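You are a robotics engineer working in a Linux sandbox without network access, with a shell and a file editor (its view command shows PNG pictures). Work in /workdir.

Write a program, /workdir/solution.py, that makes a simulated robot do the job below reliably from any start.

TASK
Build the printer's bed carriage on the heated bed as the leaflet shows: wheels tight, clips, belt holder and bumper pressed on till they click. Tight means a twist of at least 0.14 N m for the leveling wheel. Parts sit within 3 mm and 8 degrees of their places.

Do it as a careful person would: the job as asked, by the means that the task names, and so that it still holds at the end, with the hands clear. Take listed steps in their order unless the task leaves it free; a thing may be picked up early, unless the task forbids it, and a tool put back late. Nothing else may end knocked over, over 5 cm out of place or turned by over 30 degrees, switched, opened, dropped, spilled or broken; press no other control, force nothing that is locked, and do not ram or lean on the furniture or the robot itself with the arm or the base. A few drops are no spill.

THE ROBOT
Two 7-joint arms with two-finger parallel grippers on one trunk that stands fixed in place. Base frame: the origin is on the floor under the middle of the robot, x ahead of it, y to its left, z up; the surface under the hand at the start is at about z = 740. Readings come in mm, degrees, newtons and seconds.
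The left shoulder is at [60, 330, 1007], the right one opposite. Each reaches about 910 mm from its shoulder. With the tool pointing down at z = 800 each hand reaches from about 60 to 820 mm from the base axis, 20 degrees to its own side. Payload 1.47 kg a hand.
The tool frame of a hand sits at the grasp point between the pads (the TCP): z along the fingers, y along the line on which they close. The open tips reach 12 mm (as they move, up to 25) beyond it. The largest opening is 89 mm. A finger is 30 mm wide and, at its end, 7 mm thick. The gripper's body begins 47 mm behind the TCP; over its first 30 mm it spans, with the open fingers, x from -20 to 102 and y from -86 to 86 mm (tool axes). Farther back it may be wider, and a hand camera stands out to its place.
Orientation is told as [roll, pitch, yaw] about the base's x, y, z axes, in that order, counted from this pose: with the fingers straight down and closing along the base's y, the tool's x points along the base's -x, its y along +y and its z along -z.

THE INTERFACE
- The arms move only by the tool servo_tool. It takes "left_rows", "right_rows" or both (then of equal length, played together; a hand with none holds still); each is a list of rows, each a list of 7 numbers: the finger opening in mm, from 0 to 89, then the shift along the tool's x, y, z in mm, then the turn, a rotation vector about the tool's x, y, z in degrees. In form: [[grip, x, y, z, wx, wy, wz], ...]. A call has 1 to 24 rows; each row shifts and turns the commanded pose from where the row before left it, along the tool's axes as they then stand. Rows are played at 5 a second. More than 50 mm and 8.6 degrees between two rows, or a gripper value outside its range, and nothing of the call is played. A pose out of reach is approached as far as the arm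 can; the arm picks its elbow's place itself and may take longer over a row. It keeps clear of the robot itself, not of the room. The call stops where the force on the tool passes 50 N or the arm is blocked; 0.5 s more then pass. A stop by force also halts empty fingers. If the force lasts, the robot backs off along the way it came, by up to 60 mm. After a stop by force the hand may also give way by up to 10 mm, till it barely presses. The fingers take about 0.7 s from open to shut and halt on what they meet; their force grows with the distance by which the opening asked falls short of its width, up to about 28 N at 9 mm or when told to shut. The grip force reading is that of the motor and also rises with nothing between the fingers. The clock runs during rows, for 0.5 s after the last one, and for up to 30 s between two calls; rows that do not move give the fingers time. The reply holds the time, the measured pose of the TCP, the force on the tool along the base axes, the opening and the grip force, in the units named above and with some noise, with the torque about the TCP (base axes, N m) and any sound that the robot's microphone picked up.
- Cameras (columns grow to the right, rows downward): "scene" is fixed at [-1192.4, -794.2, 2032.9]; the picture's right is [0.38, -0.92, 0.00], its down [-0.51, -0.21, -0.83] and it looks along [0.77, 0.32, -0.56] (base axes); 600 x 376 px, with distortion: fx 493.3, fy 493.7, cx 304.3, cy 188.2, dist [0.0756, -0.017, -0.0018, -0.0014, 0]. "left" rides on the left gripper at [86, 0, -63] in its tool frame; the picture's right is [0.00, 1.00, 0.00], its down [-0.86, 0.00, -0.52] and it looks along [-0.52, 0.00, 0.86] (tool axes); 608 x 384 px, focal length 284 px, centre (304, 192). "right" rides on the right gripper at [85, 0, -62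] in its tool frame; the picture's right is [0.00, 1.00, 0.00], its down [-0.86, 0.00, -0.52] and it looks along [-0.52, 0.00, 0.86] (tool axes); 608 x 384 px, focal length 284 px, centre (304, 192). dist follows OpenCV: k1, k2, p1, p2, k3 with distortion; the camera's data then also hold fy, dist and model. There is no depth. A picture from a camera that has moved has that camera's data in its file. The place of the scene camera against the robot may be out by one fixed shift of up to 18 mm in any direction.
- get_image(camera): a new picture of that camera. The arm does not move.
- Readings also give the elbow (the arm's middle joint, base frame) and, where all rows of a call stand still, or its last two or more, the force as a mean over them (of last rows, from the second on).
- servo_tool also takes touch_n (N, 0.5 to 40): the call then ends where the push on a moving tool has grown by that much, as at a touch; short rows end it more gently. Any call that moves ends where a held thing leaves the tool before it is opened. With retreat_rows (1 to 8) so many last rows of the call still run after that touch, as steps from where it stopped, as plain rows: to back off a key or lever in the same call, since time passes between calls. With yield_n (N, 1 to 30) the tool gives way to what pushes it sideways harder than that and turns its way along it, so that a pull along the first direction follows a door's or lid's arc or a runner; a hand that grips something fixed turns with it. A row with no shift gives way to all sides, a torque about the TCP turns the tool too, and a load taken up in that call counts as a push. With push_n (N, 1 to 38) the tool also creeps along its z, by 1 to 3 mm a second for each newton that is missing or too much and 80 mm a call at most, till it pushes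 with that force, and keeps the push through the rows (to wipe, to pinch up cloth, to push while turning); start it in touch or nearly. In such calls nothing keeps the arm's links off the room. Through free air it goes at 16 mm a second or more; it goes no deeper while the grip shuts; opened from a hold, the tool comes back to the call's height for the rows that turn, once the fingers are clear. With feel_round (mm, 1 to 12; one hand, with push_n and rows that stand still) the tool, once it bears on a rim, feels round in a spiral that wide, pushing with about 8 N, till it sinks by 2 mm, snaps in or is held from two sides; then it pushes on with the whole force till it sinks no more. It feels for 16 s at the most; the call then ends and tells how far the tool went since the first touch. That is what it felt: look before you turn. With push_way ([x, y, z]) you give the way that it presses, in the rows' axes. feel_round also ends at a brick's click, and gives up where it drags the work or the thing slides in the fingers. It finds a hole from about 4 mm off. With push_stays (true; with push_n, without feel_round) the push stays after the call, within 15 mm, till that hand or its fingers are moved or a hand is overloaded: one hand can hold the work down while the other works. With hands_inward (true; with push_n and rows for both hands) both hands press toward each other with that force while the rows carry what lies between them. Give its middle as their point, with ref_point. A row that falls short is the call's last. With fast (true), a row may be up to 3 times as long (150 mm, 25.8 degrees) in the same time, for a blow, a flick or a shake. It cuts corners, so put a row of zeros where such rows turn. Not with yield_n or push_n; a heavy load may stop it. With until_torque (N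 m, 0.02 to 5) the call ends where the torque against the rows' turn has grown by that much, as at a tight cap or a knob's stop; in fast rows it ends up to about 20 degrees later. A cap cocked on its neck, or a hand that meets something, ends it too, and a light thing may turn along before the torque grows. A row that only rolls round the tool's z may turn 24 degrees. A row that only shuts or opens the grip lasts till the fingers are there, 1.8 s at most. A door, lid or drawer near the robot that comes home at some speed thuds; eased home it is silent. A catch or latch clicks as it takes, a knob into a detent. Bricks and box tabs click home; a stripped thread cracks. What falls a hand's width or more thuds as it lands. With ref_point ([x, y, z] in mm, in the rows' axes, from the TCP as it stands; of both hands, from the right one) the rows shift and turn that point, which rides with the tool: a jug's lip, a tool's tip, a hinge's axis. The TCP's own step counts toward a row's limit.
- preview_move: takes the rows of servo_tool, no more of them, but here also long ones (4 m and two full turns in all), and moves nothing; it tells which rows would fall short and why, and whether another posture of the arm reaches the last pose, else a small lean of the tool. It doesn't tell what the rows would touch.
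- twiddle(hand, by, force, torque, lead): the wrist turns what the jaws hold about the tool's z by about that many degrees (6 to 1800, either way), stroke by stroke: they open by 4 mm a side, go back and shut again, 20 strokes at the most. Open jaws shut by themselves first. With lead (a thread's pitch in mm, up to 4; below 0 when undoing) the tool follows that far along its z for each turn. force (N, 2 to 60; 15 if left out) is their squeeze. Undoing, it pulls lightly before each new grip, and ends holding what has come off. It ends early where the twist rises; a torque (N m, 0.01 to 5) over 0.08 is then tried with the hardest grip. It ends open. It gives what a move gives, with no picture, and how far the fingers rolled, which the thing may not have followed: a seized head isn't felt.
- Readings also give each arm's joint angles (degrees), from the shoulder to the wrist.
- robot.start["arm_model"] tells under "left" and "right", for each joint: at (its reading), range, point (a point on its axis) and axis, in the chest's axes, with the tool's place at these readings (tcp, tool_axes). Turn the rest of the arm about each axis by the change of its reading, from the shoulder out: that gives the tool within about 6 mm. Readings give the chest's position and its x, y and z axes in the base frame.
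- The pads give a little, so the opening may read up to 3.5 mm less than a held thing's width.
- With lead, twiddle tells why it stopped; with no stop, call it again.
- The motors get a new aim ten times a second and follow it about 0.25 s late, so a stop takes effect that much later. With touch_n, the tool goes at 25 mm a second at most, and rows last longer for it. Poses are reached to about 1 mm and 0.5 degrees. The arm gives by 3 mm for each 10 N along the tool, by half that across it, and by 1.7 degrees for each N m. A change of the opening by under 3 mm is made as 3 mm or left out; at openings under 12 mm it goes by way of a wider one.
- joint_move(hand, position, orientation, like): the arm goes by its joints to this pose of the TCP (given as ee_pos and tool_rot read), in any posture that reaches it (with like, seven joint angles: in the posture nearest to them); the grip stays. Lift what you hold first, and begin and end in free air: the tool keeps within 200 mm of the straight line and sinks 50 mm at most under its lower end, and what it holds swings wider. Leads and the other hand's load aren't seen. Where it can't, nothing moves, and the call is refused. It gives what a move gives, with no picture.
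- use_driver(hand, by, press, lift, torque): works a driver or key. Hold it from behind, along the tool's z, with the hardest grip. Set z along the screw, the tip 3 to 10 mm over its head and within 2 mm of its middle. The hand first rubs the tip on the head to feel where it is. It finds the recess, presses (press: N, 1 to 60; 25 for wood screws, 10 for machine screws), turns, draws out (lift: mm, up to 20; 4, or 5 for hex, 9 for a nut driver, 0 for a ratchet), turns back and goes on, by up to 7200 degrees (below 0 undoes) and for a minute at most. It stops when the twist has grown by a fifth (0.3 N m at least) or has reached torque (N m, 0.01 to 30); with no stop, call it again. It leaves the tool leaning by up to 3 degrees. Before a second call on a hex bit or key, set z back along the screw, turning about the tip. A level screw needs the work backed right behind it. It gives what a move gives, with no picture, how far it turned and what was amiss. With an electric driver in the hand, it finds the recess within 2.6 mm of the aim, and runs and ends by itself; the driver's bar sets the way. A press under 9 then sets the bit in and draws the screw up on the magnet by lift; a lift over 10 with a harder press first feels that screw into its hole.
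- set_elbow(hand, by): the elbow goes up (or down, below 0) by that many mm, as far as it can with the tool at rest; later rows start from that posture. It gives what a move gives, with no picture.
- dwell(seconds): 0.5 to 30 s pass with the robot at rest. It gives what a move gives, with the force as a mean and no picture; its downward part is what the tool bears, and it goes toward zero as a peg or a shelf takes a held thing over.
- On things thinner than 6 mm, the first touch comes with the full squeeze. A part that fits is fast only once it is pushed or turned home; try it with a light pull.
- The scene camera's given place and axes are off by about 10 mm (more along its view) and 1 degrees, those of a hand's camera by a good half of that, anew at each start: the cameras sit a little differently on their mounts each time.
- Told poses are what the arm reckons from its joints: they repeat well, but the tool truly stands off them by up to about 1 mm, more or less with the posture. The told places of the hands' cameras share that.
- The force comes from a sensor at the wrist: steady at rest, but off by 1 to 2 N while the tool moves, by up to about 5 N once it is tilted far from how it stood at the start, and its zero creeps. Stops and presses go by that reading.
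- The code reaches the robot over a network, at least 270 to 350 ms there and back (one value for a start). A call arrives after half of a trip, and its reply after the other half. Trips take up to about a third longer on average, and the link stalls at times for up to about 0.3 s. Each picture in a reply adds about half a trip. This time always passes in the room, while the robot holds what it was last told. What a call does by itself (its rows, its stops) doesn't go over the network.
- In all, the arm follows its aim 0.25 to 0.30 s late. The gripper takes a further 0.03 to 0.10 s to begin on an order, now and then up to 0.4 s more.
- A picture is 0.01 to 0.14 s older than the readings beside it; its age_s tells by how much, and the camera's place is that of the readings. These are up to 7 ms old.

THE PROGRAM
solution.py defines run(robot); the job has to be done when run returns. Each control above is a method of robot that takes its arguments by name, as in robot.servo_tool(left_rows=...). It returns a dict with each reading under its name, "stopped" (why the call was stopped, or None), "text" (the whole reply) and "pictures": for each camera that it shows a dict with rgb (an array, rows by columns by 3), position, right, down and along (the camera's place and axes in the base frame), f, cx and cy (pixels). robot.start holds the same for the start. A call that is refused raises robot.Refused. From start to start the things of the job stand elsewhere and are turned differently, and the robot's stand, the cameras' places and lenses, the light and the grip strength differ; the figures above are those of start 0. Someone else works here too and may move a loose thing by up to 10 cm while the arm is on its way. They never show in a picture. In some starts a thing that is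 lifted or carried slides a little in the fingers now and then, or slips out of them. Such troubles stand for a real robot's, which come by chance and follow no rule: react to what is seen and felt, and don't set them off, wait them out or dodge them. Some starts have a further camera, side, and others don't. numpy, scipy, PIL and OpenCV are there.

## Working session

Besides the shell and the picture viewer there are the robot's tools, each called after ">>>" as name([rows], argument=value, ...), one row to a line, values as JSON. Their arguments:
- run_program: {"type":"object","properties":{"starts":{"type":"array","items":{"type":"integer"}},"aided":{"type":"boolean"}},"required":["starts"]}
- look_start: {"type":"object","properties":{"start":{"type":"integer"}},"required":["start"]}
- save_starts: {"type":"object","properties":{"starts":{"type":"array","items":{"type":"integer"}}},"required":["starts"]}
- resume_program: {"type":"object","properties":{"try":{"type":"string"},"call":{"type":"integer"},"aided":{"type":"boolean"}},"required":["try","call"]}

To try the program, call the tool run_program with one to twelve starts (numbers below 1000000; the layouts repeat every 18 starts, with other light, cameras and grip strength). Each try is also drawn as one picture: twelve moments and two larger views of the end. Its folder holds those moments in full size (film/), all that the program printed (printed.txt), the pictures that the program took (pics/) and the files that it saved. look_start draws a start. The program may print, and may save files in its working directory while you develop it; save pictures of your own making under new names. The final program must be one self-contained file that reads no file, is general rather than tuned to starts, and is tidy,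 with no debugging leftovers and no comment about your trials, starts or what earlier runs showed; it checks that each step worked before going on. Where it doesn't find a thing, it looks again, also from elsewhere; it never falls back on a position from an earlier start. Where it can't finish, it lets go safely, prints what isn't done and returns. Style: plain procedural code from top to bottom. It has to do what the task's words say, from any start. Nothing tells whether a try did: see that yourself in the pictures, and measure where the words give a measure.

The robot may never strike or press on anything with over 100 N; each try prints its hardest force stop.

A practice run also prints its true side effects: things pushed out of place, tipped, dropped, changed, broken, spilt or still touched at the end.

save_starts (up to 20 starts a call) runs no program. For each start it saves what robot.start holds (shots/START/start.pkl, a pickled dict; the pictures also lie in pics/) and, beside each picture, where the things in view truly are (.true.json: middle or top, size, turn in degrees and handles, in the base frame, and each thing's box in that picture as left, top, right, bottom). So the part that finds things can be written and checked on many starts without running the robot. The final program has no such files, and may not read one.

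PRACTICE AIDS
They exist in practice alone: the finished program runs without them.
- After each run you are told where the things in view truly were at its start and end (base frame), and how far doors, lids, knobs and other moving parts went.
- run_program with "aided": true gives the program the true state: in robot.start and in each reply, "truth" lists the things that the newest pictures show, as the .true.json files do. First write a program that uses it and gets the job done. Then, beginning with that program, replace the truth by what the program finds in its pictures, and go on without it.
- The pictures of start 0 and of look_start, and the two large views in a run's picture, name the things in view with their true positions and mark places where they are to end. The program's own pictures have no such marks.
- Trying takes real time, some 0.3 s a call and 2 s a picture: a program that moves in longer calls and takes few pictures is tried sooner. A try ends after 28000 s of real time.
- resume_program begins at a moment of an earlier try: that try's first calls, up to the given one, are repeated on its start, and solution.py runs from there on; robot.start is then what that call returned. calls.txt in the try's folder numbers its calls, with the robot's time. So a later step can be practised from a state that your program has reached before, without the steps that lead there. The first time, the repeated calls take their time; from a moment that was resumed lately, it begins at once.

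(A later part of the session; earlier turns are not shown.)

```bash
cd /workdir; ls; wc -l src/*.py; cat build.sh
```

```text
build.sh
old
pics
probe.sh
runs
shots
solution.py
src
start0
tmp
   88 src/a_geom.py
   55 src/b_model.py
   55 src/c_shapes.py
  143 src/d_fit.py
  307 src/e_arms.py
   67 src/f_look.py
   98 src/g_find.py
  155 src/h_parts.py
  160 src/i_plan.py
  209 src/j_handle.py
  131 src/k_job.py
 1468 total
#!/bin/bash
# build.sh [extra files]: the program, with development tracing if files are given
cat src/[a-y]_*.py "$@" > solution.py; python3 -m pyflakes solution.py 2>/dev/null | head; python3 -c "import ast;ast.parse(open('solution.py').read())"
```

```bash
cd /workdir; cat src/a_geom.py src/b_model.py src/c_shapes.py src/d_fit.py
```

```text
"""Build the printer's bed carriage as the leaflet shows.

Lengths are in mm and angles in degrees. A pose is a 4 x 4 matrix. Every thing
has a model of convex bodies, which is fitted to the edges in the pictures of
the hand cameras.
"""
import functools
import itertools

import cv2
import numpy as np
from scipy.ndimage import maximum_filter1d
from scipy.optimize import least_squares
from scipy.spatial import ConvexHull
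from scipy.spatial.transform import Rotation

HANDS = ("left", "right")
TABLE = 740.0
UP = np.array([0.0, 0.0, 1.0])


# ---------------------------------------------------------------- poses

def pose(shift=(0, 0, 0), turn=(0, 0, 0)):
    matrix = np.eye(4)
    matrix[:3, :3] = Rotation.from_rotvec(np.radians(turn)).as_matrix()
    matrix[:3, 3] = shift
    return matrix


def level(x, y, z, yaw=0.0):
    return pose((x, y, z), (0, 0, yaw))


def shifted(matrix, shift):
    return pose(shift) @ matrix


def raised(matrix, height):
    return shifted(matrix, (0, 0, height))


def inverse(matrix):
    return np.linalg.inv(matrix)


def carry(matrix, points):
    return np.asarray(points, float) @ matrix[:3, :3].T + matrix[:3, 3]


def turn_of(matrix):
    return Rotation.from_matrix(matrix[:3, :3]).as_rotvec(degrees=True)


def turn_between(one, other):
    """The smallest turn that takes one direction to the other."""
    axis = np.cross(one, other)
    angle = np.degrees(np.arctan2(length(axis), np.dot(one, other)))
    return angle * (axis / length(axis) if length(axis) > 1e-9 else heading(0))


def bearing_of(vector):
    return float(np.degrees(np.arctan2(vector[1], vector[0])))


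def heading(angle):
    return np.array([np.cos(np.radians(angle)), np.sin(np.radians(angle)), 0.0])


def wrap(angle, period=360.0):
    return (angle + period / 2) % period - period / 2


def length(vector):
    return float(np.linalg.norm(vector))


def flat_gap(one, other):
    return length(one[:2, 3] - other[:2, 3])


def nudged(matrix, change, axes):
    """The pose shifted, and turned about its own origin, along the given axes."""
    result = pose(turn=axes @ change[3:]) @ matrix
    result[:3, 3] = matrix[:3, 3] + axes @ change[:3]
    return result


# ---------------------------------------------------------------- models

def body(points):
    """A convex body: corners, face planes, and edges with their two face normals."""
    points = np.asarray(points, float)
    hull = ConvexHull(points)
    normals = hull.equations[:, :3]
    edges = []
    for face, corners in enumerate(hull.simplices):
        for k, other in enumerate(hull.neighbors[face]):
            if other > face and normals[face] @ normals[other] < 0.9999:
                edges.append([*points[np.delete(corners, k)], normals[face], normals[other]])
    return {"points": points[hull.vertices], "edges": np.array(edges),
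            "planes": np.unique(hull.equations.round(5), axis=0)}


def box(xs, ys, zs):
    return body(list(itertools.product(xs, ys, zs)))


def circle(x, y, z, radius, sides=24):
    return np.array([(x, y, z) + radius * heading(360 * k / sides) for k in range(sides)])


def lathe(x, y, profile, place=np.eye(4), sides=24):
    rings = [circle(x, y, z, radius, sides) for z, radius in profile]
    return body(carry(place, np.vstack(rings)))


def line_mark(corners, normal=UP):
    """A closed line on a face, such as the rim of a hole."""
    corners = np.asarray(corners, float)
    ends = np.roll(corners, 1, axis=0)
    return np.array([[a, b, normal, normal] for a, b in zip(corners, ends)])


def square_mark(x0, x1, y0, y1, z):
    return line_mark([(x0, y0, z), (x1, y0, z), (x1, y1, z), (x0, y1, z)])


def model(bodies, marks=(), step=1.2):
    """Bodies and marks, with sample points along all their edges."""
    rows = []
    for a, b, one, other in np.vstack([each["edges"] for each in bodies] + list(marks)):
        span = length(b - a)
        count = max(1, round(span / step))
        sharp = one @ other < 0.8 or one @ other > 0.9999
        for k in range(count):
            rows.append([*(a + (b - a) * (k + 0.5) / count), *((b - a) / span), *one, *other, sharp])
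    rows = np.array(rows)
    return {"bodies": bodies, "points": np.vstack([each["points"] for each in bodies]),
            "at": rows[:, :3], "way": rows[:, 3:6], "one": rows[:, 6:9], "other": rows[:, 9:12],
            "sharp": rows[:, 12] > 0}


SIDES = (-1, 1)
CORNERS = [(85, 85), (85, -85), (-85, -85), (-85, 85)]
SEATS = [(34.3, 42), (0, -42), (-34.3, 42)]
BED_TOP = 749.0
SCREW_HEIGHT = 28.0
REST_HEIGHT = 24.0
ON_ITS_SIDE = pose((0, 0, 7.5), (0, 90, 0))


def both_sides(xs, ys, zs):
    return [box(xs, side * np.array(ys), zs) for side in SIDES]


def spacer_model(height):
    return model([lathe(0, 0, [(0, 8), (height, 8)])],
                 [line_mark(circle(0, 0, height, 2.4, 12)), line_mark(circle(0, 0, 0, 2.4, 12), -UP)])


def seat_bodies(x, y):
    bodies = [box((x - 15.7, x + 15.7), (y - 11.3, y + 11.3), (4, 9.5))]
    for along, across in itertools.product(SIDES, SIDES):
        bodies.append(box((x + along * 8.6, x + along * 15.7), (y + across * 11, y + across * 15), (4, 9.5)))
    return bodies


JIG_BLOCKS = [each for side in SIDES for xs, ys in itertools.permutations([(110.7, 124), (57.8, 102)])
              for each in both_sides(side * np.array(xs), ys, (-4, 2))]
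SHAPES = {
    "cover": model([box((-9, 9), (-20, 8.5), (0, 3)), box((1, 21), (-45, -20), (0, 16))],
                   [line_mark(circle(0, 0, 3, 2.5, 12))], 1.5),
    "short spacer": spacer_model(15),
    "tall spacer": spacer_model(18),
    "wheel": model([lathe(0, 0, [(0, 18.8), (14, 18.8)], sides=40)],
                   [line_mark(circle(0, 0, 14, 2.0, 12))], 1.5),
    "bearing": model([lathe(0, 0, [(-12, 7.5), (12, 7.5)], ON_ITS_SIDE)],
                     [line_mark(carry(ON_ITS_SIDE, circle(0, 0, 12 * end, 5.8, 16)), end * heading(0))
                      for end in SIDES]),
    "clip": model([box((-8, 8), (-15, 15), (18.5, 22))] + both_sides((-8, 8), (12, 15), (0, 18.5))),
    "bumper": model([lathe(0, 0, [(0, 8), (16, 8), (18, 6)])]),
    "holder": model([box((-9, 9), (-15, 15), (0, 10))] + both_sides((-9, 9), (1.3, 11), (10, 20))),
    "plate": model(
        [box(side * np.array([74, 96]), (-97, 97), (0, 4)) for side in SIDES]
        + both_sides((-74, 74), (27, 57), (0, 4)) + [box((-12.5, 12.5), (-27, 27), (0, 4))]
        + [each for seat in SEATS for each in seat_bodies(*seat)]
        + [lathe(0, 8 * side, [(4, 2), (9, 2)], sides=12) for side in SIDES]
        + [lathe(-85, 0, [(4, 2.5), (11.5, 2.5)], sides=12)],
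        [line_mark(circle(x, y, 4, 2.75, 12)) for x, y in CORNERS], 2.0),
    "bed": model(
        [box((-124, 124), (-124, 124), (-9, -4)), box((-109.7, 109.7), (-109.7, 109.7), (-4, 0)),
         box((90.2, 102), (44.2, 61.8), (0, 7))] + JIG_BLOCKS
        + [lathe(x, y, [(0, 2), (SCREW_HEIGHT - 0.3, 2)], sides=12) for x, y in CORNERS], (), 3.0),
    "rest": model([box(side * np.array([45, 66]), (-77, 77), (0, REST_HEIGHT)) for side in SIDES], (), 10.0),
    "rack": model([box((-22, 22), (-87, 87), (0, 8))], (), 10.0),
    "leaflet": model([box((0.65 * z - 15, 205), (-220, 220), (z - 15, z)) for z in range(15, 285, 15)], (), 200.0),
}
# ---------------------------------------------------------------- fitting models to pictures

def project(picture, points):
    """Columns and rows of points that are given in the base frame."""
    local = carry(inverse(picture["camera"]), points)
    return picture["centre"] + picture["f"] * local[..., :2] / np.maximum(local[..., 2:], 1.0)


def onto_height(picture, pixels, z):
    """Where the rays through these pixels meet the level plane at z."""
    slopes = (np.asarray(pixels, float) - picture["centre"]) / picture["f"]
    rays = np.concatenate([slopes, np.ones_like(slopes[..., :1])], -1) @ picture["camera"][:3, :3].T
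    eye = picture["camera"][:3, 3]
    return eye + rays * (z - eye[2]) / np.minimum(rays[..., 2:], -0.05)


def hidden(points, eye, bodies, margin):
    """Which points lie behind, or inside, bodies that are grown by the margin."""
    result = np.zeros(len(points), bool)
    for each in bodies:
        planes = each["planes"]
        outside = points @ planes[:, :3].T + planes[:, 3] - margin
        rate = (eye - points) @ planes[:, :3].T
        crossing = -outside / np.where(np.abs(rate) < 1e-9, 1e-9, rate)
        enter = np.where(rate <= -1e-9, crossing, 0).max(1)
        leave = np.where(rate > -1e-9, crossing, 1).min(1)
        result |= enter < leave
    return result


def visible_edges(picture, shape, place):
    """Edge points of a model that the picture shows, and the edges' normals in it."""
    eye = picture["camera"][:3, 3]
    local_eye = carry(inverse(place), eye)
    sight = local_eye - shape["at"]
    one, other = (sight * shape["one"]).sum(1) > 0, (sight * shape["other"]).sum(1) > 0
    chosen = np.flatnonzero((one != other) | (shape["sharp"] & one & other))
    pixels = project(picture, carry(place, shape["at"][chosen]))
    limits = np.array(picture["rgb"].shape[1::-1]) - 5
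    chosen = chosen[((pixels > 4) & (pixels < limits)).all(1)]
    chosen = chosen[~hidden(shape["at"][chosen], local_eye, shape["bodies"], -0.1)]
    for bodies, where in picture["blockers"]:
        back = inverse(where)
        chosen = chosen[~hidden(carry(back @ place, shape["at"][chosen]), carry(back, eye), bodies, 0.8)]
    points = shape["at"][chosen]
    along = (project(picture, carry(place, points + 0.1 * shape["way"][chosen]))
             - project(picture, carry(place, points)))
    along /= np.linalg.norm(along, axis=1, keepdims=True) + 1e-12
    return points, along[:, ::-1] * [1, -1]


def edge_profiles(picture, pixels, normals, reach):
    """The colour gradient along each normal, every half pixel out to the reach."""
    steps = np.arange(-2 * reach - 1, 2 * reach + 2) / 2
    total = 0
    for aside in (-1, 0, 1):
        start = pixels + aside * normals[:, ::-1] * [1, -1]
        grid = (start[:, None] + steps[None, :, None] * normals[:, None]).astype(np.float32)
        total = total + cv2.remap(picture["smooth"], grid, None, cv2.INTER_CUBIC,
                                  borderMode=cv2.BORDER_REPLICATE)
    return np.linalg.norm(total[:, 2:] - total[:, :-2], axis=2) / 3


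def nearest_edges(profiles, width):
    """Offset in pixels and strength of the likeliest edge in each profile."""
    offsets = (np.arange(profiles.shape[1]) - profiles.shape[1] // 2) / 2
    peaks = np.zeros_like(profiles)
    inner = profiles[:, 1:-1]
    peaks[:, 1:-1] = inner * (inner >= profiles[:, :-2]) * (inner > profiles[:, 2:])
    strength = peaks ** 2 / (peaks ** 2 + 10.0 ** 2)
    best = (strength * np.exp(-0.5 * (offsets / width) ** 2)).argmax(1).clip(1, len(offsets) - 2)
    rows = np.arange(len(profiles))
    low, middle, high = (profiles[rows, best + k] for k in (-1, 0, 1))
    fine = (0.5 * (low - high) / np.minimum(low - 2 * middle + high, -1e-6)).clip(-0.5, 0.5)
    return offsets[best] + fine / 2, strength[rows, best]


def edge_rates(picture, points, normals, place, axes):
    """Pixels along the normals for each mm of shift and each degree of turn."""
    world = carry(place, points)
    pixels = project(picture, world)
    moves = [np.broadcast_to(axis, world.shape) for axis in axes.T]
    moves += [np.radians(np.cross(axis, world - place[:3, 3])) for axis in axes.T]
    rates = [((project(picture, world + 0.01 * move) - pixels) * normals).sum(1) * 100 for move in moves]
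    return pixels, np.stack(rates, 1)


def search(picture, shape, place, spread, axes):
    """Of all poses within the spread, the one whose edges the picture bears out best."""
    points, normals = visible_edges(picture, shape, place)
    if len(points) < 12:
        return place
    thin = slice(None, None, 1 + len(points) // 500)
    points, normals = points[thin], normals[thin]
    pixels, rates = edge_rates(picture, points, normals, place, axes)
    _, sizes, ways = np.linalg.svd(rates * spread / np.sqrt(len(points)), full_matrices=False)
    pitch = 0.7
    while np.prod(2 * np.floor(2.2 * sizes / pitch) + 1) > 12000:
        pitch *= 1.15
    counts = np.floor(2.2 * sizes / pitch)
    grid = np.array(list(itertools.product(*[np.arange(-n, n + 1) * pitch / max(size, 1e-9)
                                             for n, size in zip(counts, sizes)])))
    changes = grid @ ways * spread
    moves = (changes @ rates.T).astype(np.float32)
    reach = int(min(np.abs(moves).max(), 70)) + 2
    profiles = edge_profiles(picture, pixels, normals, reach)
    profiles = cv2.dilate(profiles, np.ones((1, 2 * int(pitch) + 1)))
    profiles = profiles / (profiles + 15.0)
    columns = (2 * (moves + reach) + 0.5).astype(np.int32).clip(0, 4 * reach)
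    scores = profiles[np.arange(len(points)), columns].mean(1) - 0.004 * (grid ** 2).sum(1)
    return nudged(place, changes[scores.argmax()], axes)


def edge_terms(picture, shape, place, axes, width):
    """Offsets to the edges in the picture, their weights, and their rates of change."""
    points, normals = visible_edges(picture, shape, place)
    if len(points) < 6:
        return np.zeros(0), np.zeros(0), np.zeros((0, 6))
    pixels, rates = edge_rates(picture, points, normals, place, axes)
    offsets, strength = nearest_edges(edge_profiles(picture, pixels, normals, int(2 * width) + 2), width)
    return offsets, strength / (1 + (offsets / (0.6 * width)) ** 2) ** 2, rates


def fit(pictures, shape, guess, spread, axes=np.eye(3), start=None):
    """The pose near the guess that fits the pictures, and the share of edges found.

    The spread tells how far the guess may be off: three shifts and three turns.
    """
    spread = np.maximum(np.array(spread, float), 1e-3)
    place = search(pictures[-1], shape, guess, spread, axes) if start is None else start
    share = 0.0
    for width in (2.5, 2.0, 1.5, 1.2, 1.0, 1.0):
        terms = [edge_terms(picture, shape, place, axes, width) for picture in pictures]
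        offsets, weights, rates = (np.concatenate(column) for column in zip(*terms))
        if len(offsets) < 12:
            return place, 0.0
        so_far = np.concatenate([(place[:3, 3] - guess[:3, 3]) @ axes, turn_of(place @ inverse(guess)) @ axes])
        normal = rates.T @ (rates * weights[:, None]) + np.diag(spread ** -2)
        place = nudged(place, np.linalg.solve(normal, rates.T @ (weights * offsets) - so_far / spread ** 2), axes)
        share = float((weights > 0.15).mean())
    return place, share
```

```bash
cd /workdir; cat src/e_arms.py src/f_look.py src/g_find.py
```

```text
# ---------------------------------------------------------------- what stands where, and where a hand fits

SHOULDERS = {"left": np.array([60.0, 330.0, 1007.0]), "right": np.array([60.0, -330.0, 1007.0])}
UPPER_ARM, FOREARM, WRIST_OFFSET, HAND_LENGTH = 297.7, 351.2, 76.0, 247.0
FINGERS_DOWN = pose(turn=(180, 0, 0))
WIDE_OPEN = 89.0
FINGER = model([box((-15, 15), (0, 7), (-12, 0)), box((-15, 15), (0, 13), (-50, -12))], (), 3.0)
LINKAGE = model([body([(x, y, z) for x in (-10, 10) for y, z in ((0, -47), (13, -47), (46, -72), (30, -95))])],
                (), 12.0)
PALM = model([box((-25, 25), (-50, 50), (-90, -44)), box((-37, 37), (-48, 48), (-200, -90)),
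              box((-56, -30), (-16, 16), (-118, -84)), box((76, 108), (-16, 16), (-98, -56))], (), 14.0)
MAP_CORNER, MAP_SIZE = np.array([0, -900]), (1300, 1800)
cell = {}


class Snag(Exception):
    """A step went wrong in a way that calls for a new look and a new try."""


def new_thing(kind, place, state, **more):
    thing = {"kind": kind, "shape": SHAPES.get(kind), "place": place, "state": state, "quality": 0.0, **more}
    cell["things"].append(thing)
    return thing


def forget(thing):
    cell["things"] = [other for other in cell["things"] if other is not thing]


def things_that_are(state, kind=None):
    return [thing for thing in cell["things"] if thing["state"] == state and kind in (None, thing["kind"])]


def middle_of(thing):
    points = thing["shape"]["points"]
    return carry(thing["place"], (points.min(0) + points.max(0)) / 2)


def height_map(margin, without=None):
    """The top of everything on the table, mm by mm, grown sideways by the margin.

    The back of the table, beyond the farthest of the job's things, counts as cluttered.
    """
    heights = np.full(MAP_SIZE, TABLE, np.float32)
    solids = [carry(thing["place"], each["points"]) for thing in cell["things"] if thing is not without
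              for each in thing["shape"]["bodies"]]
    for points in sorted(solids, key=lambda points: points[:, 2].max()):
        outline = cv2.convexHull(np.round(4 * (points[:, :2] - MAP_CORNER)[:, ::-1]).astype(np.int32))
        cv2.fillConvexPoly(heights, outline, points[:, 2].max(), shift=2)
        cv2.polylines(heights, [outline], True, points[:, 2].max(), int(2 * margin), shift=2)
    backs = [carry(thing["place"], thing["shape"]["points"])[:, 0].max() for thing in cell["things"]
             if thing["kind"] != "leaflet"]
    clutter = int(max(backs, default=MAP_SIZE[0]) + 70 - margin)
    heights[clutter:] = np.maximum(heights[clutter:], TABLE + 70)
    return heights


def height_at(heights, points):
    cells = np.round(points[..., :2] - MAP_CORNER).astype(int).clip(0, np.array(MAP_SIZE) - 1)
    return heights[cells[..., 0], cells[..., 1]]


def headroom(heights, poses, points):
    """For each pose, how far the points that ride with it stay above the map."""
    world = points.astype(np.float32) @ poses[:, :3, :3].transpose(0, 2, 1) + poses[:, None, :3, 3]
    return (world[..., 2] - height_at(heights, world)).min(1)


def tip_reach(opening):
    """How far the finger tips stand beyond the TCP."""
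    return 25.0 - 12.8 * ((opening - 18) / 71) ** 2


def on_both_fingers(points, opening):
    return np.vstack([(points + (0, opening / 2, tip_reach(opening))) * (1, side, 1) for side in SIDES])


def hand_points(opening):
    return np.vstack([PALM["at"], on_both_fingers(LINKAGE["at"], opening)])


def wrists_of(hand, poses):
    """The middle of the wrist, and the twist of the last joint, for each pose."""
    axis = poses[:, :3, 2]
    flange = poses[:, :3, 3] - HAND_LENGTH * axis
    away = (flange - SHOULDERS[hand]) * (1, 1, 0)
    away /= np.linalg.norm(away, axis=1, keepdims=True)
    away -= ((away * axis).sum(1) / (1 - axis[:, 2]))[:, None] * (axis - UP)
    twists = np.arctan2((away * poses[:, :3, 1]).sum(1), (away * poses[:, :3, 0]).sum(1))
    return flange - WRIST_OFFSET * away, np.degrees(twists)


def arm_strain(hand, poses):
    """How awkward each pose, and the place above it, is for the arm: endless if out of reach."""
    wrists, twists = wrists_of(hand, poses)
    spans = [np.linalg.norm(wrists + lift * UP - SHOULDERS[hand], axis=1) for lift in (0, 50)]
    near, far = np.min(spans, 0), np.max(spans, 0)
    idle = other_hand(hand)
    apart = np.min([np.linalg.norm((poses[:, :3, 3] - back * poses[:, :3, 2] - spot)[:, :2], axis=1)
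                    for back in (0, HAND_LENGTH + 40) for spot in (SHOULDERS[idle], parking(idle)[:3, 3])], 0)
    cost = (np.maximum(far - 620, 0) / 15 + np.maximum(210 - near, 0) / 30 + np.maximum(380 - apart, 0) / 40
            + np.maximum(np.abs(twists) - 100, 0) / 30 + np.abs(twists) / 500)
    return np.where((far < 644) & (near > 148) & (apart > 280) & (np.abs(twists) < 165) & (wrists[:, 0] > 90),
                    cost, np.inf)


def clearance_maps(without=None):
    return {margin: height_map(margin, without) for margin in (1, 5, 10, 22)}


def strain(hand, poses, openings, maps):
    """The arm's strain plus a cost for passing close to things: endless where the hand does not fit."""
    cost = arm_strain(hand, poses)
    chosen = np.flatnonzero(np.isfinite(cost))
    poses = poses[chosen]
    fingers = np.vstack([on_both_fingers(FINGER["at"], opening) for opening in openings])
    bulk = hand_points(max(openings))
    wrists = wrists_of(hand, poses)[0]
    fits = ((headroom(maps[1], poses, fingers) > 0.8) & (headroom(maps[10], poses, bulk) > 7)
            & (wrists[:, 2] - height_at(maps[22], wrists) > 70))
    tight = 1.5 * (headroom(maps[5], poses, fingers) < 0.8) + 1.5 * (headroom(maps[22], poses, bulk) < 14)
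    cost[chosen] += np.where(fits, tight, np.inf)
    return cost


# ---------------------------------------------------------------- moving the arms

def order(control, **arguments):
    cell["reply"] = getattr(cell["robot"], control)(**arguments)
    return cell["reply"]


def reading(hand, name):
    return cell["reply"][f"{hand}_{name}"]


def tool(hand):
    matrix = pose(reading(hand, "ee_pos"))
    turned = Rotation.from_euler("xyz", reading(hand, "tool_rot"), degrees=True).as_matrix()
    matrix[:3, :3] = turned @ np.diag([-1, 1, -1])
    return matrix


def hand_pose(position, side, lean=0.0):
    """The tool with its camera toward the bearing side; a lean above 0 lifts the camera."""
    return level(*position, side) @ pose(turn=(0, -lean, 0)) @ FINGERS_DOWN


def sign_of(hand):
    return float(np.sign(SHOULDERS[hand][1]))


def other_hand(hand):
    return HANDS[hand == "left"]


def outward(hand, position):
    return bearing_of(np.asarray(position)[:2] - SHOULDERS[hand][:2])


def tilt_and_side(matrix):
    """The turn that tilts the tool from straight down, and its camera's bearing before that."""
    tilt = turn_between(-UP, matrix[:3, 2])
    return tilt, bearing_of(pose(turn=-tilt)[:3, :3] @ matrix[:3, 0])


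def wrist_twist(hand, matrix):
    return float(wrists_of(hand, matrix[None])[1][0])


def line_between(start, goal, stride, spins=0):
    """Poses along the straight line, with so many whole turns added to the shortest one."""
    tilts, sides = zip(tilt_and_side(start), tilt_and_side(goal))
    swing = wrap(sides[1] - sides[0]) + 360 * spins
    way = goal[:3, 3] - start[:3, 3]
    count = int(max(length(way) / stride, (length(tilts[1] - tilts[0]) + abs(swing)) / 8.3)) + 1
    return [pose(start[:3, 3] + k * way, tilts[0] + k * (tilts[1] - tilts[0]))
            @ hand_pose((0, 0, 0), sides[0] + k * swing) for k in np.arange(1, count + 1) / count]


def play(hand, poses, grip=None, **options):
    """Send the hand through closely spaced poses; true if it got to the last."""
    if grip is not None:
        cell["grip"][hand] = float(np.clip(grip, 0, WIDE_OPEN))
    steps = [inverse(one) @ other for one, other in zip([cell["aim"][hand], *poses], poses)]
    rows = [[float(value) for value in (cell["grip"][hand], *step[:3, 3], *turn_of(step))] for step in steps]
    for first in range(0, len(rows), 24):
        reply = order("servo_tool", **{f"{hand}_rows": rows[first:first + 24]}, **options)
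        if reply["stopped"] or "out of reach" in reply["text"]:
            cell["aim"][hand] = tool(hand)
            return False
    cell["aim"][hand] = poses[-1]
    return True


def lines_through(start, goals, stride):
    poses = [start]
    for goal in goals:
        poses += line_between(poses[-1], goal, stride)
    return poses[1:]


def move(hand, *goals, stride=45.0, **options):
    return play(hand, lines_through(cell["aim"][hand], goals, stride), **options)


def set_grip(hand, opening):
    move(hand, cell["aim"][hand], grip=opening)


def settle(hand, goal, within=0.5):
    """Go to the goal and correct the aim until the measured pose meets it."""
    move(hand, goal)
    for _ in range(3):
        miss = inverse(tool(hand)) @ goal
        if flat_gap(tool(hand), goal) < within and length(miss[:3, 3]) < 0.9 and length(turn_of(miss)) < within + 0.15:
            break
        move(hand, cell["aim"][hand] @ pose(0.85 * miss[:3, 3], 0.7 * turn_of(miss)))
    cell["aim"][hand] = goal


def upright_posture(hand, matrix):
    """Joint angles for a tool that points straight down, with the elbow up."""
    out = length(matrix[:2, 3] - SHOULDERS[hand][:2]) - WRIST_OFFSET
    up = matrix[2, 3] + HAND_LENGTH - SHOULDERS[hand][2]
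    span, slope = np.hypot(out, up), np.degrees(np.arctan2(out, up))
    upper, fore = (np.degrees(np.arccos(np.clip((one ** 2 + span ** 2 - other ** 2) / (2 * one * span), -1, 1)))
                   for one, other in ((UPPER_ARM, FOREARM), (FOREARM, UPPER_ARM)))
    shoulder = slope - upper - 10.2
    elbow = slope + fore + 12.8 - shoulder
    return [float(angle) for angle in (-sign_of(hand) * outward(hand, matrix[:3, 3]), shoulder, 0, elbow, 0,
                                       180 - shoulder - elbow, sign_of(hand) * wrist_twist(hand, matrix))]


def straighten(hand, goal):
    """Turn the hand to the goal by the joints, which also puts the elbow up."""
    order("joint_move", hand=hand, position=goal[:3, 3].tolist(), like=upright_posture(hand, goal),
          orientation=[0.0, 0.0, float(wrap(bearing_of(goal[:3, 0]) + 180))])
    cell["aim"][hand] = tool(hand)


def calmed(matrix):
    """The pose with its tilt cut down to one at which the wrist spins safely."""
    tilt, side = tilt_and_side(matrix)
    return pose(matrix[:3, 3], tilt * min(1, 35 / max(length(tilt), 1))) @ hand_pose((0, 0, 0), side)


def route(hand, goal):
    """Poses to the goal that spin the wrist within its range and pass low over all that is in the way."""
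    start = cell["aim"][hand]
    twist = sign_of(hand) * reading(hand, "joint angles")[6]
    twist += wrap(wrist_twist(hand, start) - twist)
    swing = wrist_twist(hand, goal) - twist + outward(hand, goal[:3, 3]) - outward(hand, start[:3, 3])
    spins = round((swing - wrap(tilt_and_side(goal)[1] - tilt_and_side(start)[1])) / 360)
    poses = np.array([start, *line_between(start, calmed(start), 40),
                      *line_between(calmed(start), calmed(goal), 40, spins), *line_between(calmed(goal), goal, 40)])
    points = [hand_points(cell["grip"][hand]), on_both_fingers(FINGER["points"], reading(hand, "width"))]
    if cell["held"]:
        points.append(carry(cell["held"]["grasp"], cell["held"]["shape"]["at"][::5]))
    heights = np.maximum(height_map(25), TABLE + 18)
    offsets = wrists_of(hand, poses)[0] - SHOULDERS[hand]
    inner = np.sqrt(np.maximum(160 ** 2 - (offsets[:, :2] ** 2).sum(1), 0))
    rises = np.maximum(12 - headroom(heights, poses, np.vstack(points)), np.where(inner, inner - offsets[:, 2], 0))
    rises = maximum_filter1d(np.maximum(rises, 0), 3)
    return lines_through(start, [raised(each, rise) for each, rise in zip(poses, rises)] + [goal], 48)


def follow(hand, goal, grip=None):
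    if not play(hand, route(hand, goal), grip):
        raise Snag(f"the {hand} hand was stopped on its way")


def waypoint(hand, matrix):
    """An upright pose near this one, high, within easy reach and well short of the leaflet."""
    spot = np.array([*matrix[:2, 3], np.clip(matrix[2, 3], 900, 1000)])
    for leaflet in things_that_are("fixed", "leaflet"):
        spot -= max(0, carry(inverse(leaflet["place"]), spot)[0] + 90) * leaflet["place"][:3, 0]
    away = outward(hand, spot)
    spot[:2] = (SHOULDERS[hand] + np.clip(length((spot - SHOULDERS[hand])[:2]), 280, 600) * heading(away))[:2]
    return hand_pose(spot, away + np.clip(wrist_twist(hand, matrix), -150, 150))


def go_empty(hand, goal, grip):
    """Take an empty hand to a pose; on a long way, or if the elbow has wandered, by the joints."""
    misfit = np.abs(np.array(reading(hand, "joint angles")) - upright_posture(hand, waypoint(hand, goal)))
    if misfit[[0, 2]].max() > 45 or misfit[6] > 120:
        follow(hand, waypoint(hand, cell["aim"][hand]))
        straighten(hand, waypoint(hand, goal))
    follow(hand, goal, grip)


def parking(hand):
    return hand_pose((300, sign_of(hand) * 560, 1000), sign_of(hand) * 45)


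def park(hand):
    if flat_gap(tool(hand), parking(hand)) > 20:
        go_empty(hand, parking(hand), WIDE_OPEN)


def travel(hand, goal, grip):
    """Take an empty hand to a pose in free air, with the other one out of its way."""
    park(other_hand(hand))
    cell["busy"] = hand
    go_empty(hand, goal, grip)


# ---------------------------------------------------------------- taking pictures

def take_picture(hand):
    shot = cell["robot"].get_image(camera=hand)["pictures"][hand]
    rgb = np.asarray(shot["rgb"])
    opening = reading(hand, "width")
    fingers = both_sides((-15, 15), (opening / 2, opening / 2 + 14), (-60, tip_reach(opening)))
    return {"rgb": rgb, "smooth": cv2.GaussianBlur(rgb.astype(np.float32), (0, 0), 0.6), "f": shot["f"],
            "centre": np.array([shot["cx"], shot["cy"]]) - 0.5, "hand": hand, "tool": tool(hand),
            "camera": tool(hand) @ cell["mount"][hand], "blockers": [(fingers, tool(hand))]}


def told_mount(hand):
    shot = cell["robot"].start["pictures"][hand]
    camera = pose(shot["position"])
    camera[:3, :3] = Rotation.from_matrix(np.array([shot["right"], shot["down"], shot["along"]]).T).as_matrix()
    return inverse(tool(hand)) @ camera


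def viewpoint(hand, target, distance, side, lean):
    """The tool's pose from which its camera looks straight at the target."""
    turned = hand_pose((0, 0, 0), side, lean)
    return shifted(turned, np.asarray(target) - carry(turned @ cell["mount"][hand], (0, 0, distance)))


def nearer_hand(position):
    return "left" if position[1] > 0 else "right"


def look_at(hand, target, distance, twist=0, lean=40):
    """A picture of the target from the free place that is nearest to the one asked for."""
    options = np.array(list(itertools.product(range(-135, 136, 15), range(-10, 61, 10))))
    poses = np.array([viewpoint(hand, target, distance, outward(hand, target) + option[0], option[1])
                      for option in options])
    costs = strain(hand, poses, [WIDE_OPEN], clearance_maps()) + np.abs(options - (twist, lean)) @ (0.05, 0.1)
    if np.isinf(costs.min()):
        raise Snag("no place to look from")
    travel(hand, poses[costs.argmin()], WIDE_OPEN)
    return take_picture(hand)


def mount_misses(change, mount, bed, sightings):
    """How far the bed's marks fall from where they were seen, with mount and bed changed."""
    mount = mount @ pose(change[:3], change[3:6])
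    bed = bed @ level(*change[6:8], 0, change[8])
    misses = [(project(dict(picture, camera=picture["tool"] @ mount), carry(bed, marks)) - pixels).ravel()
              for picture, marks, pixels in sightings]
    return np.concatenate(misses + [change[:3] / 10, change[3:6]])


def calibrate(pictures, mount, bed):
    """The camera's true mount and the bed's pose, from several pictures of the bed."""
    marks = np.array(list(itertools.product((-100, 0, 100), (-100, 0, 100), [0])), float)
    for spread in ((8, 8, 8, 0.5, 0.5, 1), (2, 2, 2, 0.3, 0.3, 0.4), (1, 1, 1, 0.2, 0.2, 0.2)):
        sightings = []
        for picture in pictures:
            picture["camera"] = picture["tool"] @ mount
            place, share = fit([picture], SHAPES["bed"], bed, spread)
            pixels = project(picture, carry(place, marks))
            inside = (np.abs(pixels - picture["centre"]) < picture["centre"] + 30).all(1)
            if share > 0.4:
                sightings.append((picture, marks[inside], pixels[inside]))
        solved = least_squares(mount_misses, np.zeros(9), loss="soft_l1", f_scale=0.5, args=(mount, bed, sightings))
        mount, bed = mount @ pose(solved.x[:3], solved.x[3:6]), bed @ level(*solved.x[6:8], 0, solved.x[8])
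    return mount, bed, len(sightings), np.sqrt(np.mean(solved.fun ** 2))


# ---------------------------------------------------------------- finding the large things

VIEW_STEP = 2.5
VIEW_GRID = np.stack(np.meshgrid(np.arange(150, 1150, VIEW_STEP), np.arange(-800, 800, VIEW_STEP), [0.0],
                                 indexing="ij"), -1)[:, :, 0]


def ramp(values, start, end):
    return np.clip((values - start) / (end - start), 0, 1)


def log_colours(picture):
    """Red over green, green over blue, and green, all as logarithms."""
    red, green, blue = np.log(picture["smooth"] + 6).transpose(2, 0, 1)
    return np.stack([red - green, green - blue, green], -1)


def wood_colour(picture):
    colours = log_colours(picture).reshape(-1, 3)
    return np.median(colours[(colours > (0.03, 0.2, 4.2)).all(1)], 0)


def large_colour(picture, name):
    """How well each pixel has the colour of a large thing, judged against the table's wood."""
    red, yellow, light = (log_colours(picture) - wood_colour(picture)).transpose(2, 0, 1)
    return {"green": ramp(red, -0.3, -0.45) * ramp(yellow, -0.2, -0.05) * ramp(light, -1.8, -1.4),
            "blue": ramp(red, -0.3, -0.45) * ramp(yellow, -0.5, -0.7) * ramp(light, -2.2, -1.8),
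            "white": ramp(yellow, -0.15, -0.22) * ramp(light, -0.25, 0),
            "beech": ramp(red - 0.55 * yellow, 0.02, 0.06) * ramp(red, 0.3, 0.2) * ramp(light, -1, -0.7)}[name]


def paint(mask, outlines, value):
    for outline in outlines:
        cv2.fillConvexPoly(mask, cv2.convexHull(np.round(8 * outline.clip(-4000, 4000)).astype(np.int32)),
                           value, shift=3)
    return mask


def outlines_in(picture, bodies, place):
    return [project(picture, carry(place, each["points"])) for each in bodies]


def open_pixels(picture):
    """A mask of the pixels that the fingers leave free."""
    return paint(np.ones(picture["rgb"].shape[:2], np.float32), outlines_in(picture, *picture["blockers"][0]), 0)


def top_view(pictures, colour, z):
    """How much of this colour the pictures show on the level plane at z."""
    total = count = 0
    for picture in pictures:
        pixels, free = project(picture, VIEW_GRID + z * UP).astype(np.float32), open_pixels(picture)
        total = total + cv2.remap(large_colour(picture, colour) * free, pixels, None, cv2.INTER_LINEAR)
        count = count + cv2.remap(free, pixels, None, cv2.INTER_LINEAR)
    return total / np.maximum(count, 1)


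def stencil(bodies, yaw):
    outlines = [carry(level(0, 0, 0, yaw), each["points"])[:, 1::-1] / VIEW_STEP + 105 for each in bodies]
    mask = paint(np.zeros((211, 211), np.float32), outlines, 1)
    return mask / mask.sum()


def locate(view, coloured, around, yaws, z):
    """The pose at which the coloured bodies stand out most from their surroundings, and by how much."""
    best = (-1.0, None)
    for yaw in yaws:
        scores = cv2.filter2D(view, -1, stencil(coloured, yaw) - stencil(around, yaw), borderType=cv2.BORDER_CONSTANT)
        if scores.max() > best[0]:
            best = (scores.max(), level(*VIEW_GRID.reshape(-1, 3)[scores.argmax(), :2], z, yaw))
    return best


def patch(x0, x1, y0, y1):
    return box((x0, x1), (y0, y1), (0, 1))


def find_bed(pictures):
    return locate(top_view(pictures, "green", BED_TOP + 2), JIG_BLOCKS, [patch(-100, 100, -100, 100)],
                  range(-30, 31, 3), BED_TOP)


def find_leaflet(pictures):
    around = [patch(-30, 0, -210, 210), patch(0, 30, -240, -210), patch(0, 30, 210, 240)]
    return locate(top_view(pictures, "white", TABLE), [patch(0, 30, -210, 210)], around, range(-40, 41, 2), TABLE)


def find_rack(pictures, bed):
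    view = top_view(pictures, "beech", TABLE + 8) * (np.linalg.norm((VIEW_GRID - bed[:3, 3])[..., :2], axis=2) < 520)
    return locate(view.astype(np.float32), [patch(-20, 20, -85, 85)], [patch(-35, 35, -100, 100)],
                  range(-90, 90, 6), TABLE)


def find_plate(pictures, z):
    seats = [patch(x - 16, x + 16, y - 12, y + 12) for x, y in SEATS]
    return locate(top_view(pictures, "blue", z + 8), seats, [patch(-90, 90, -90, 90)], range(-180, 180, 5), z)
```

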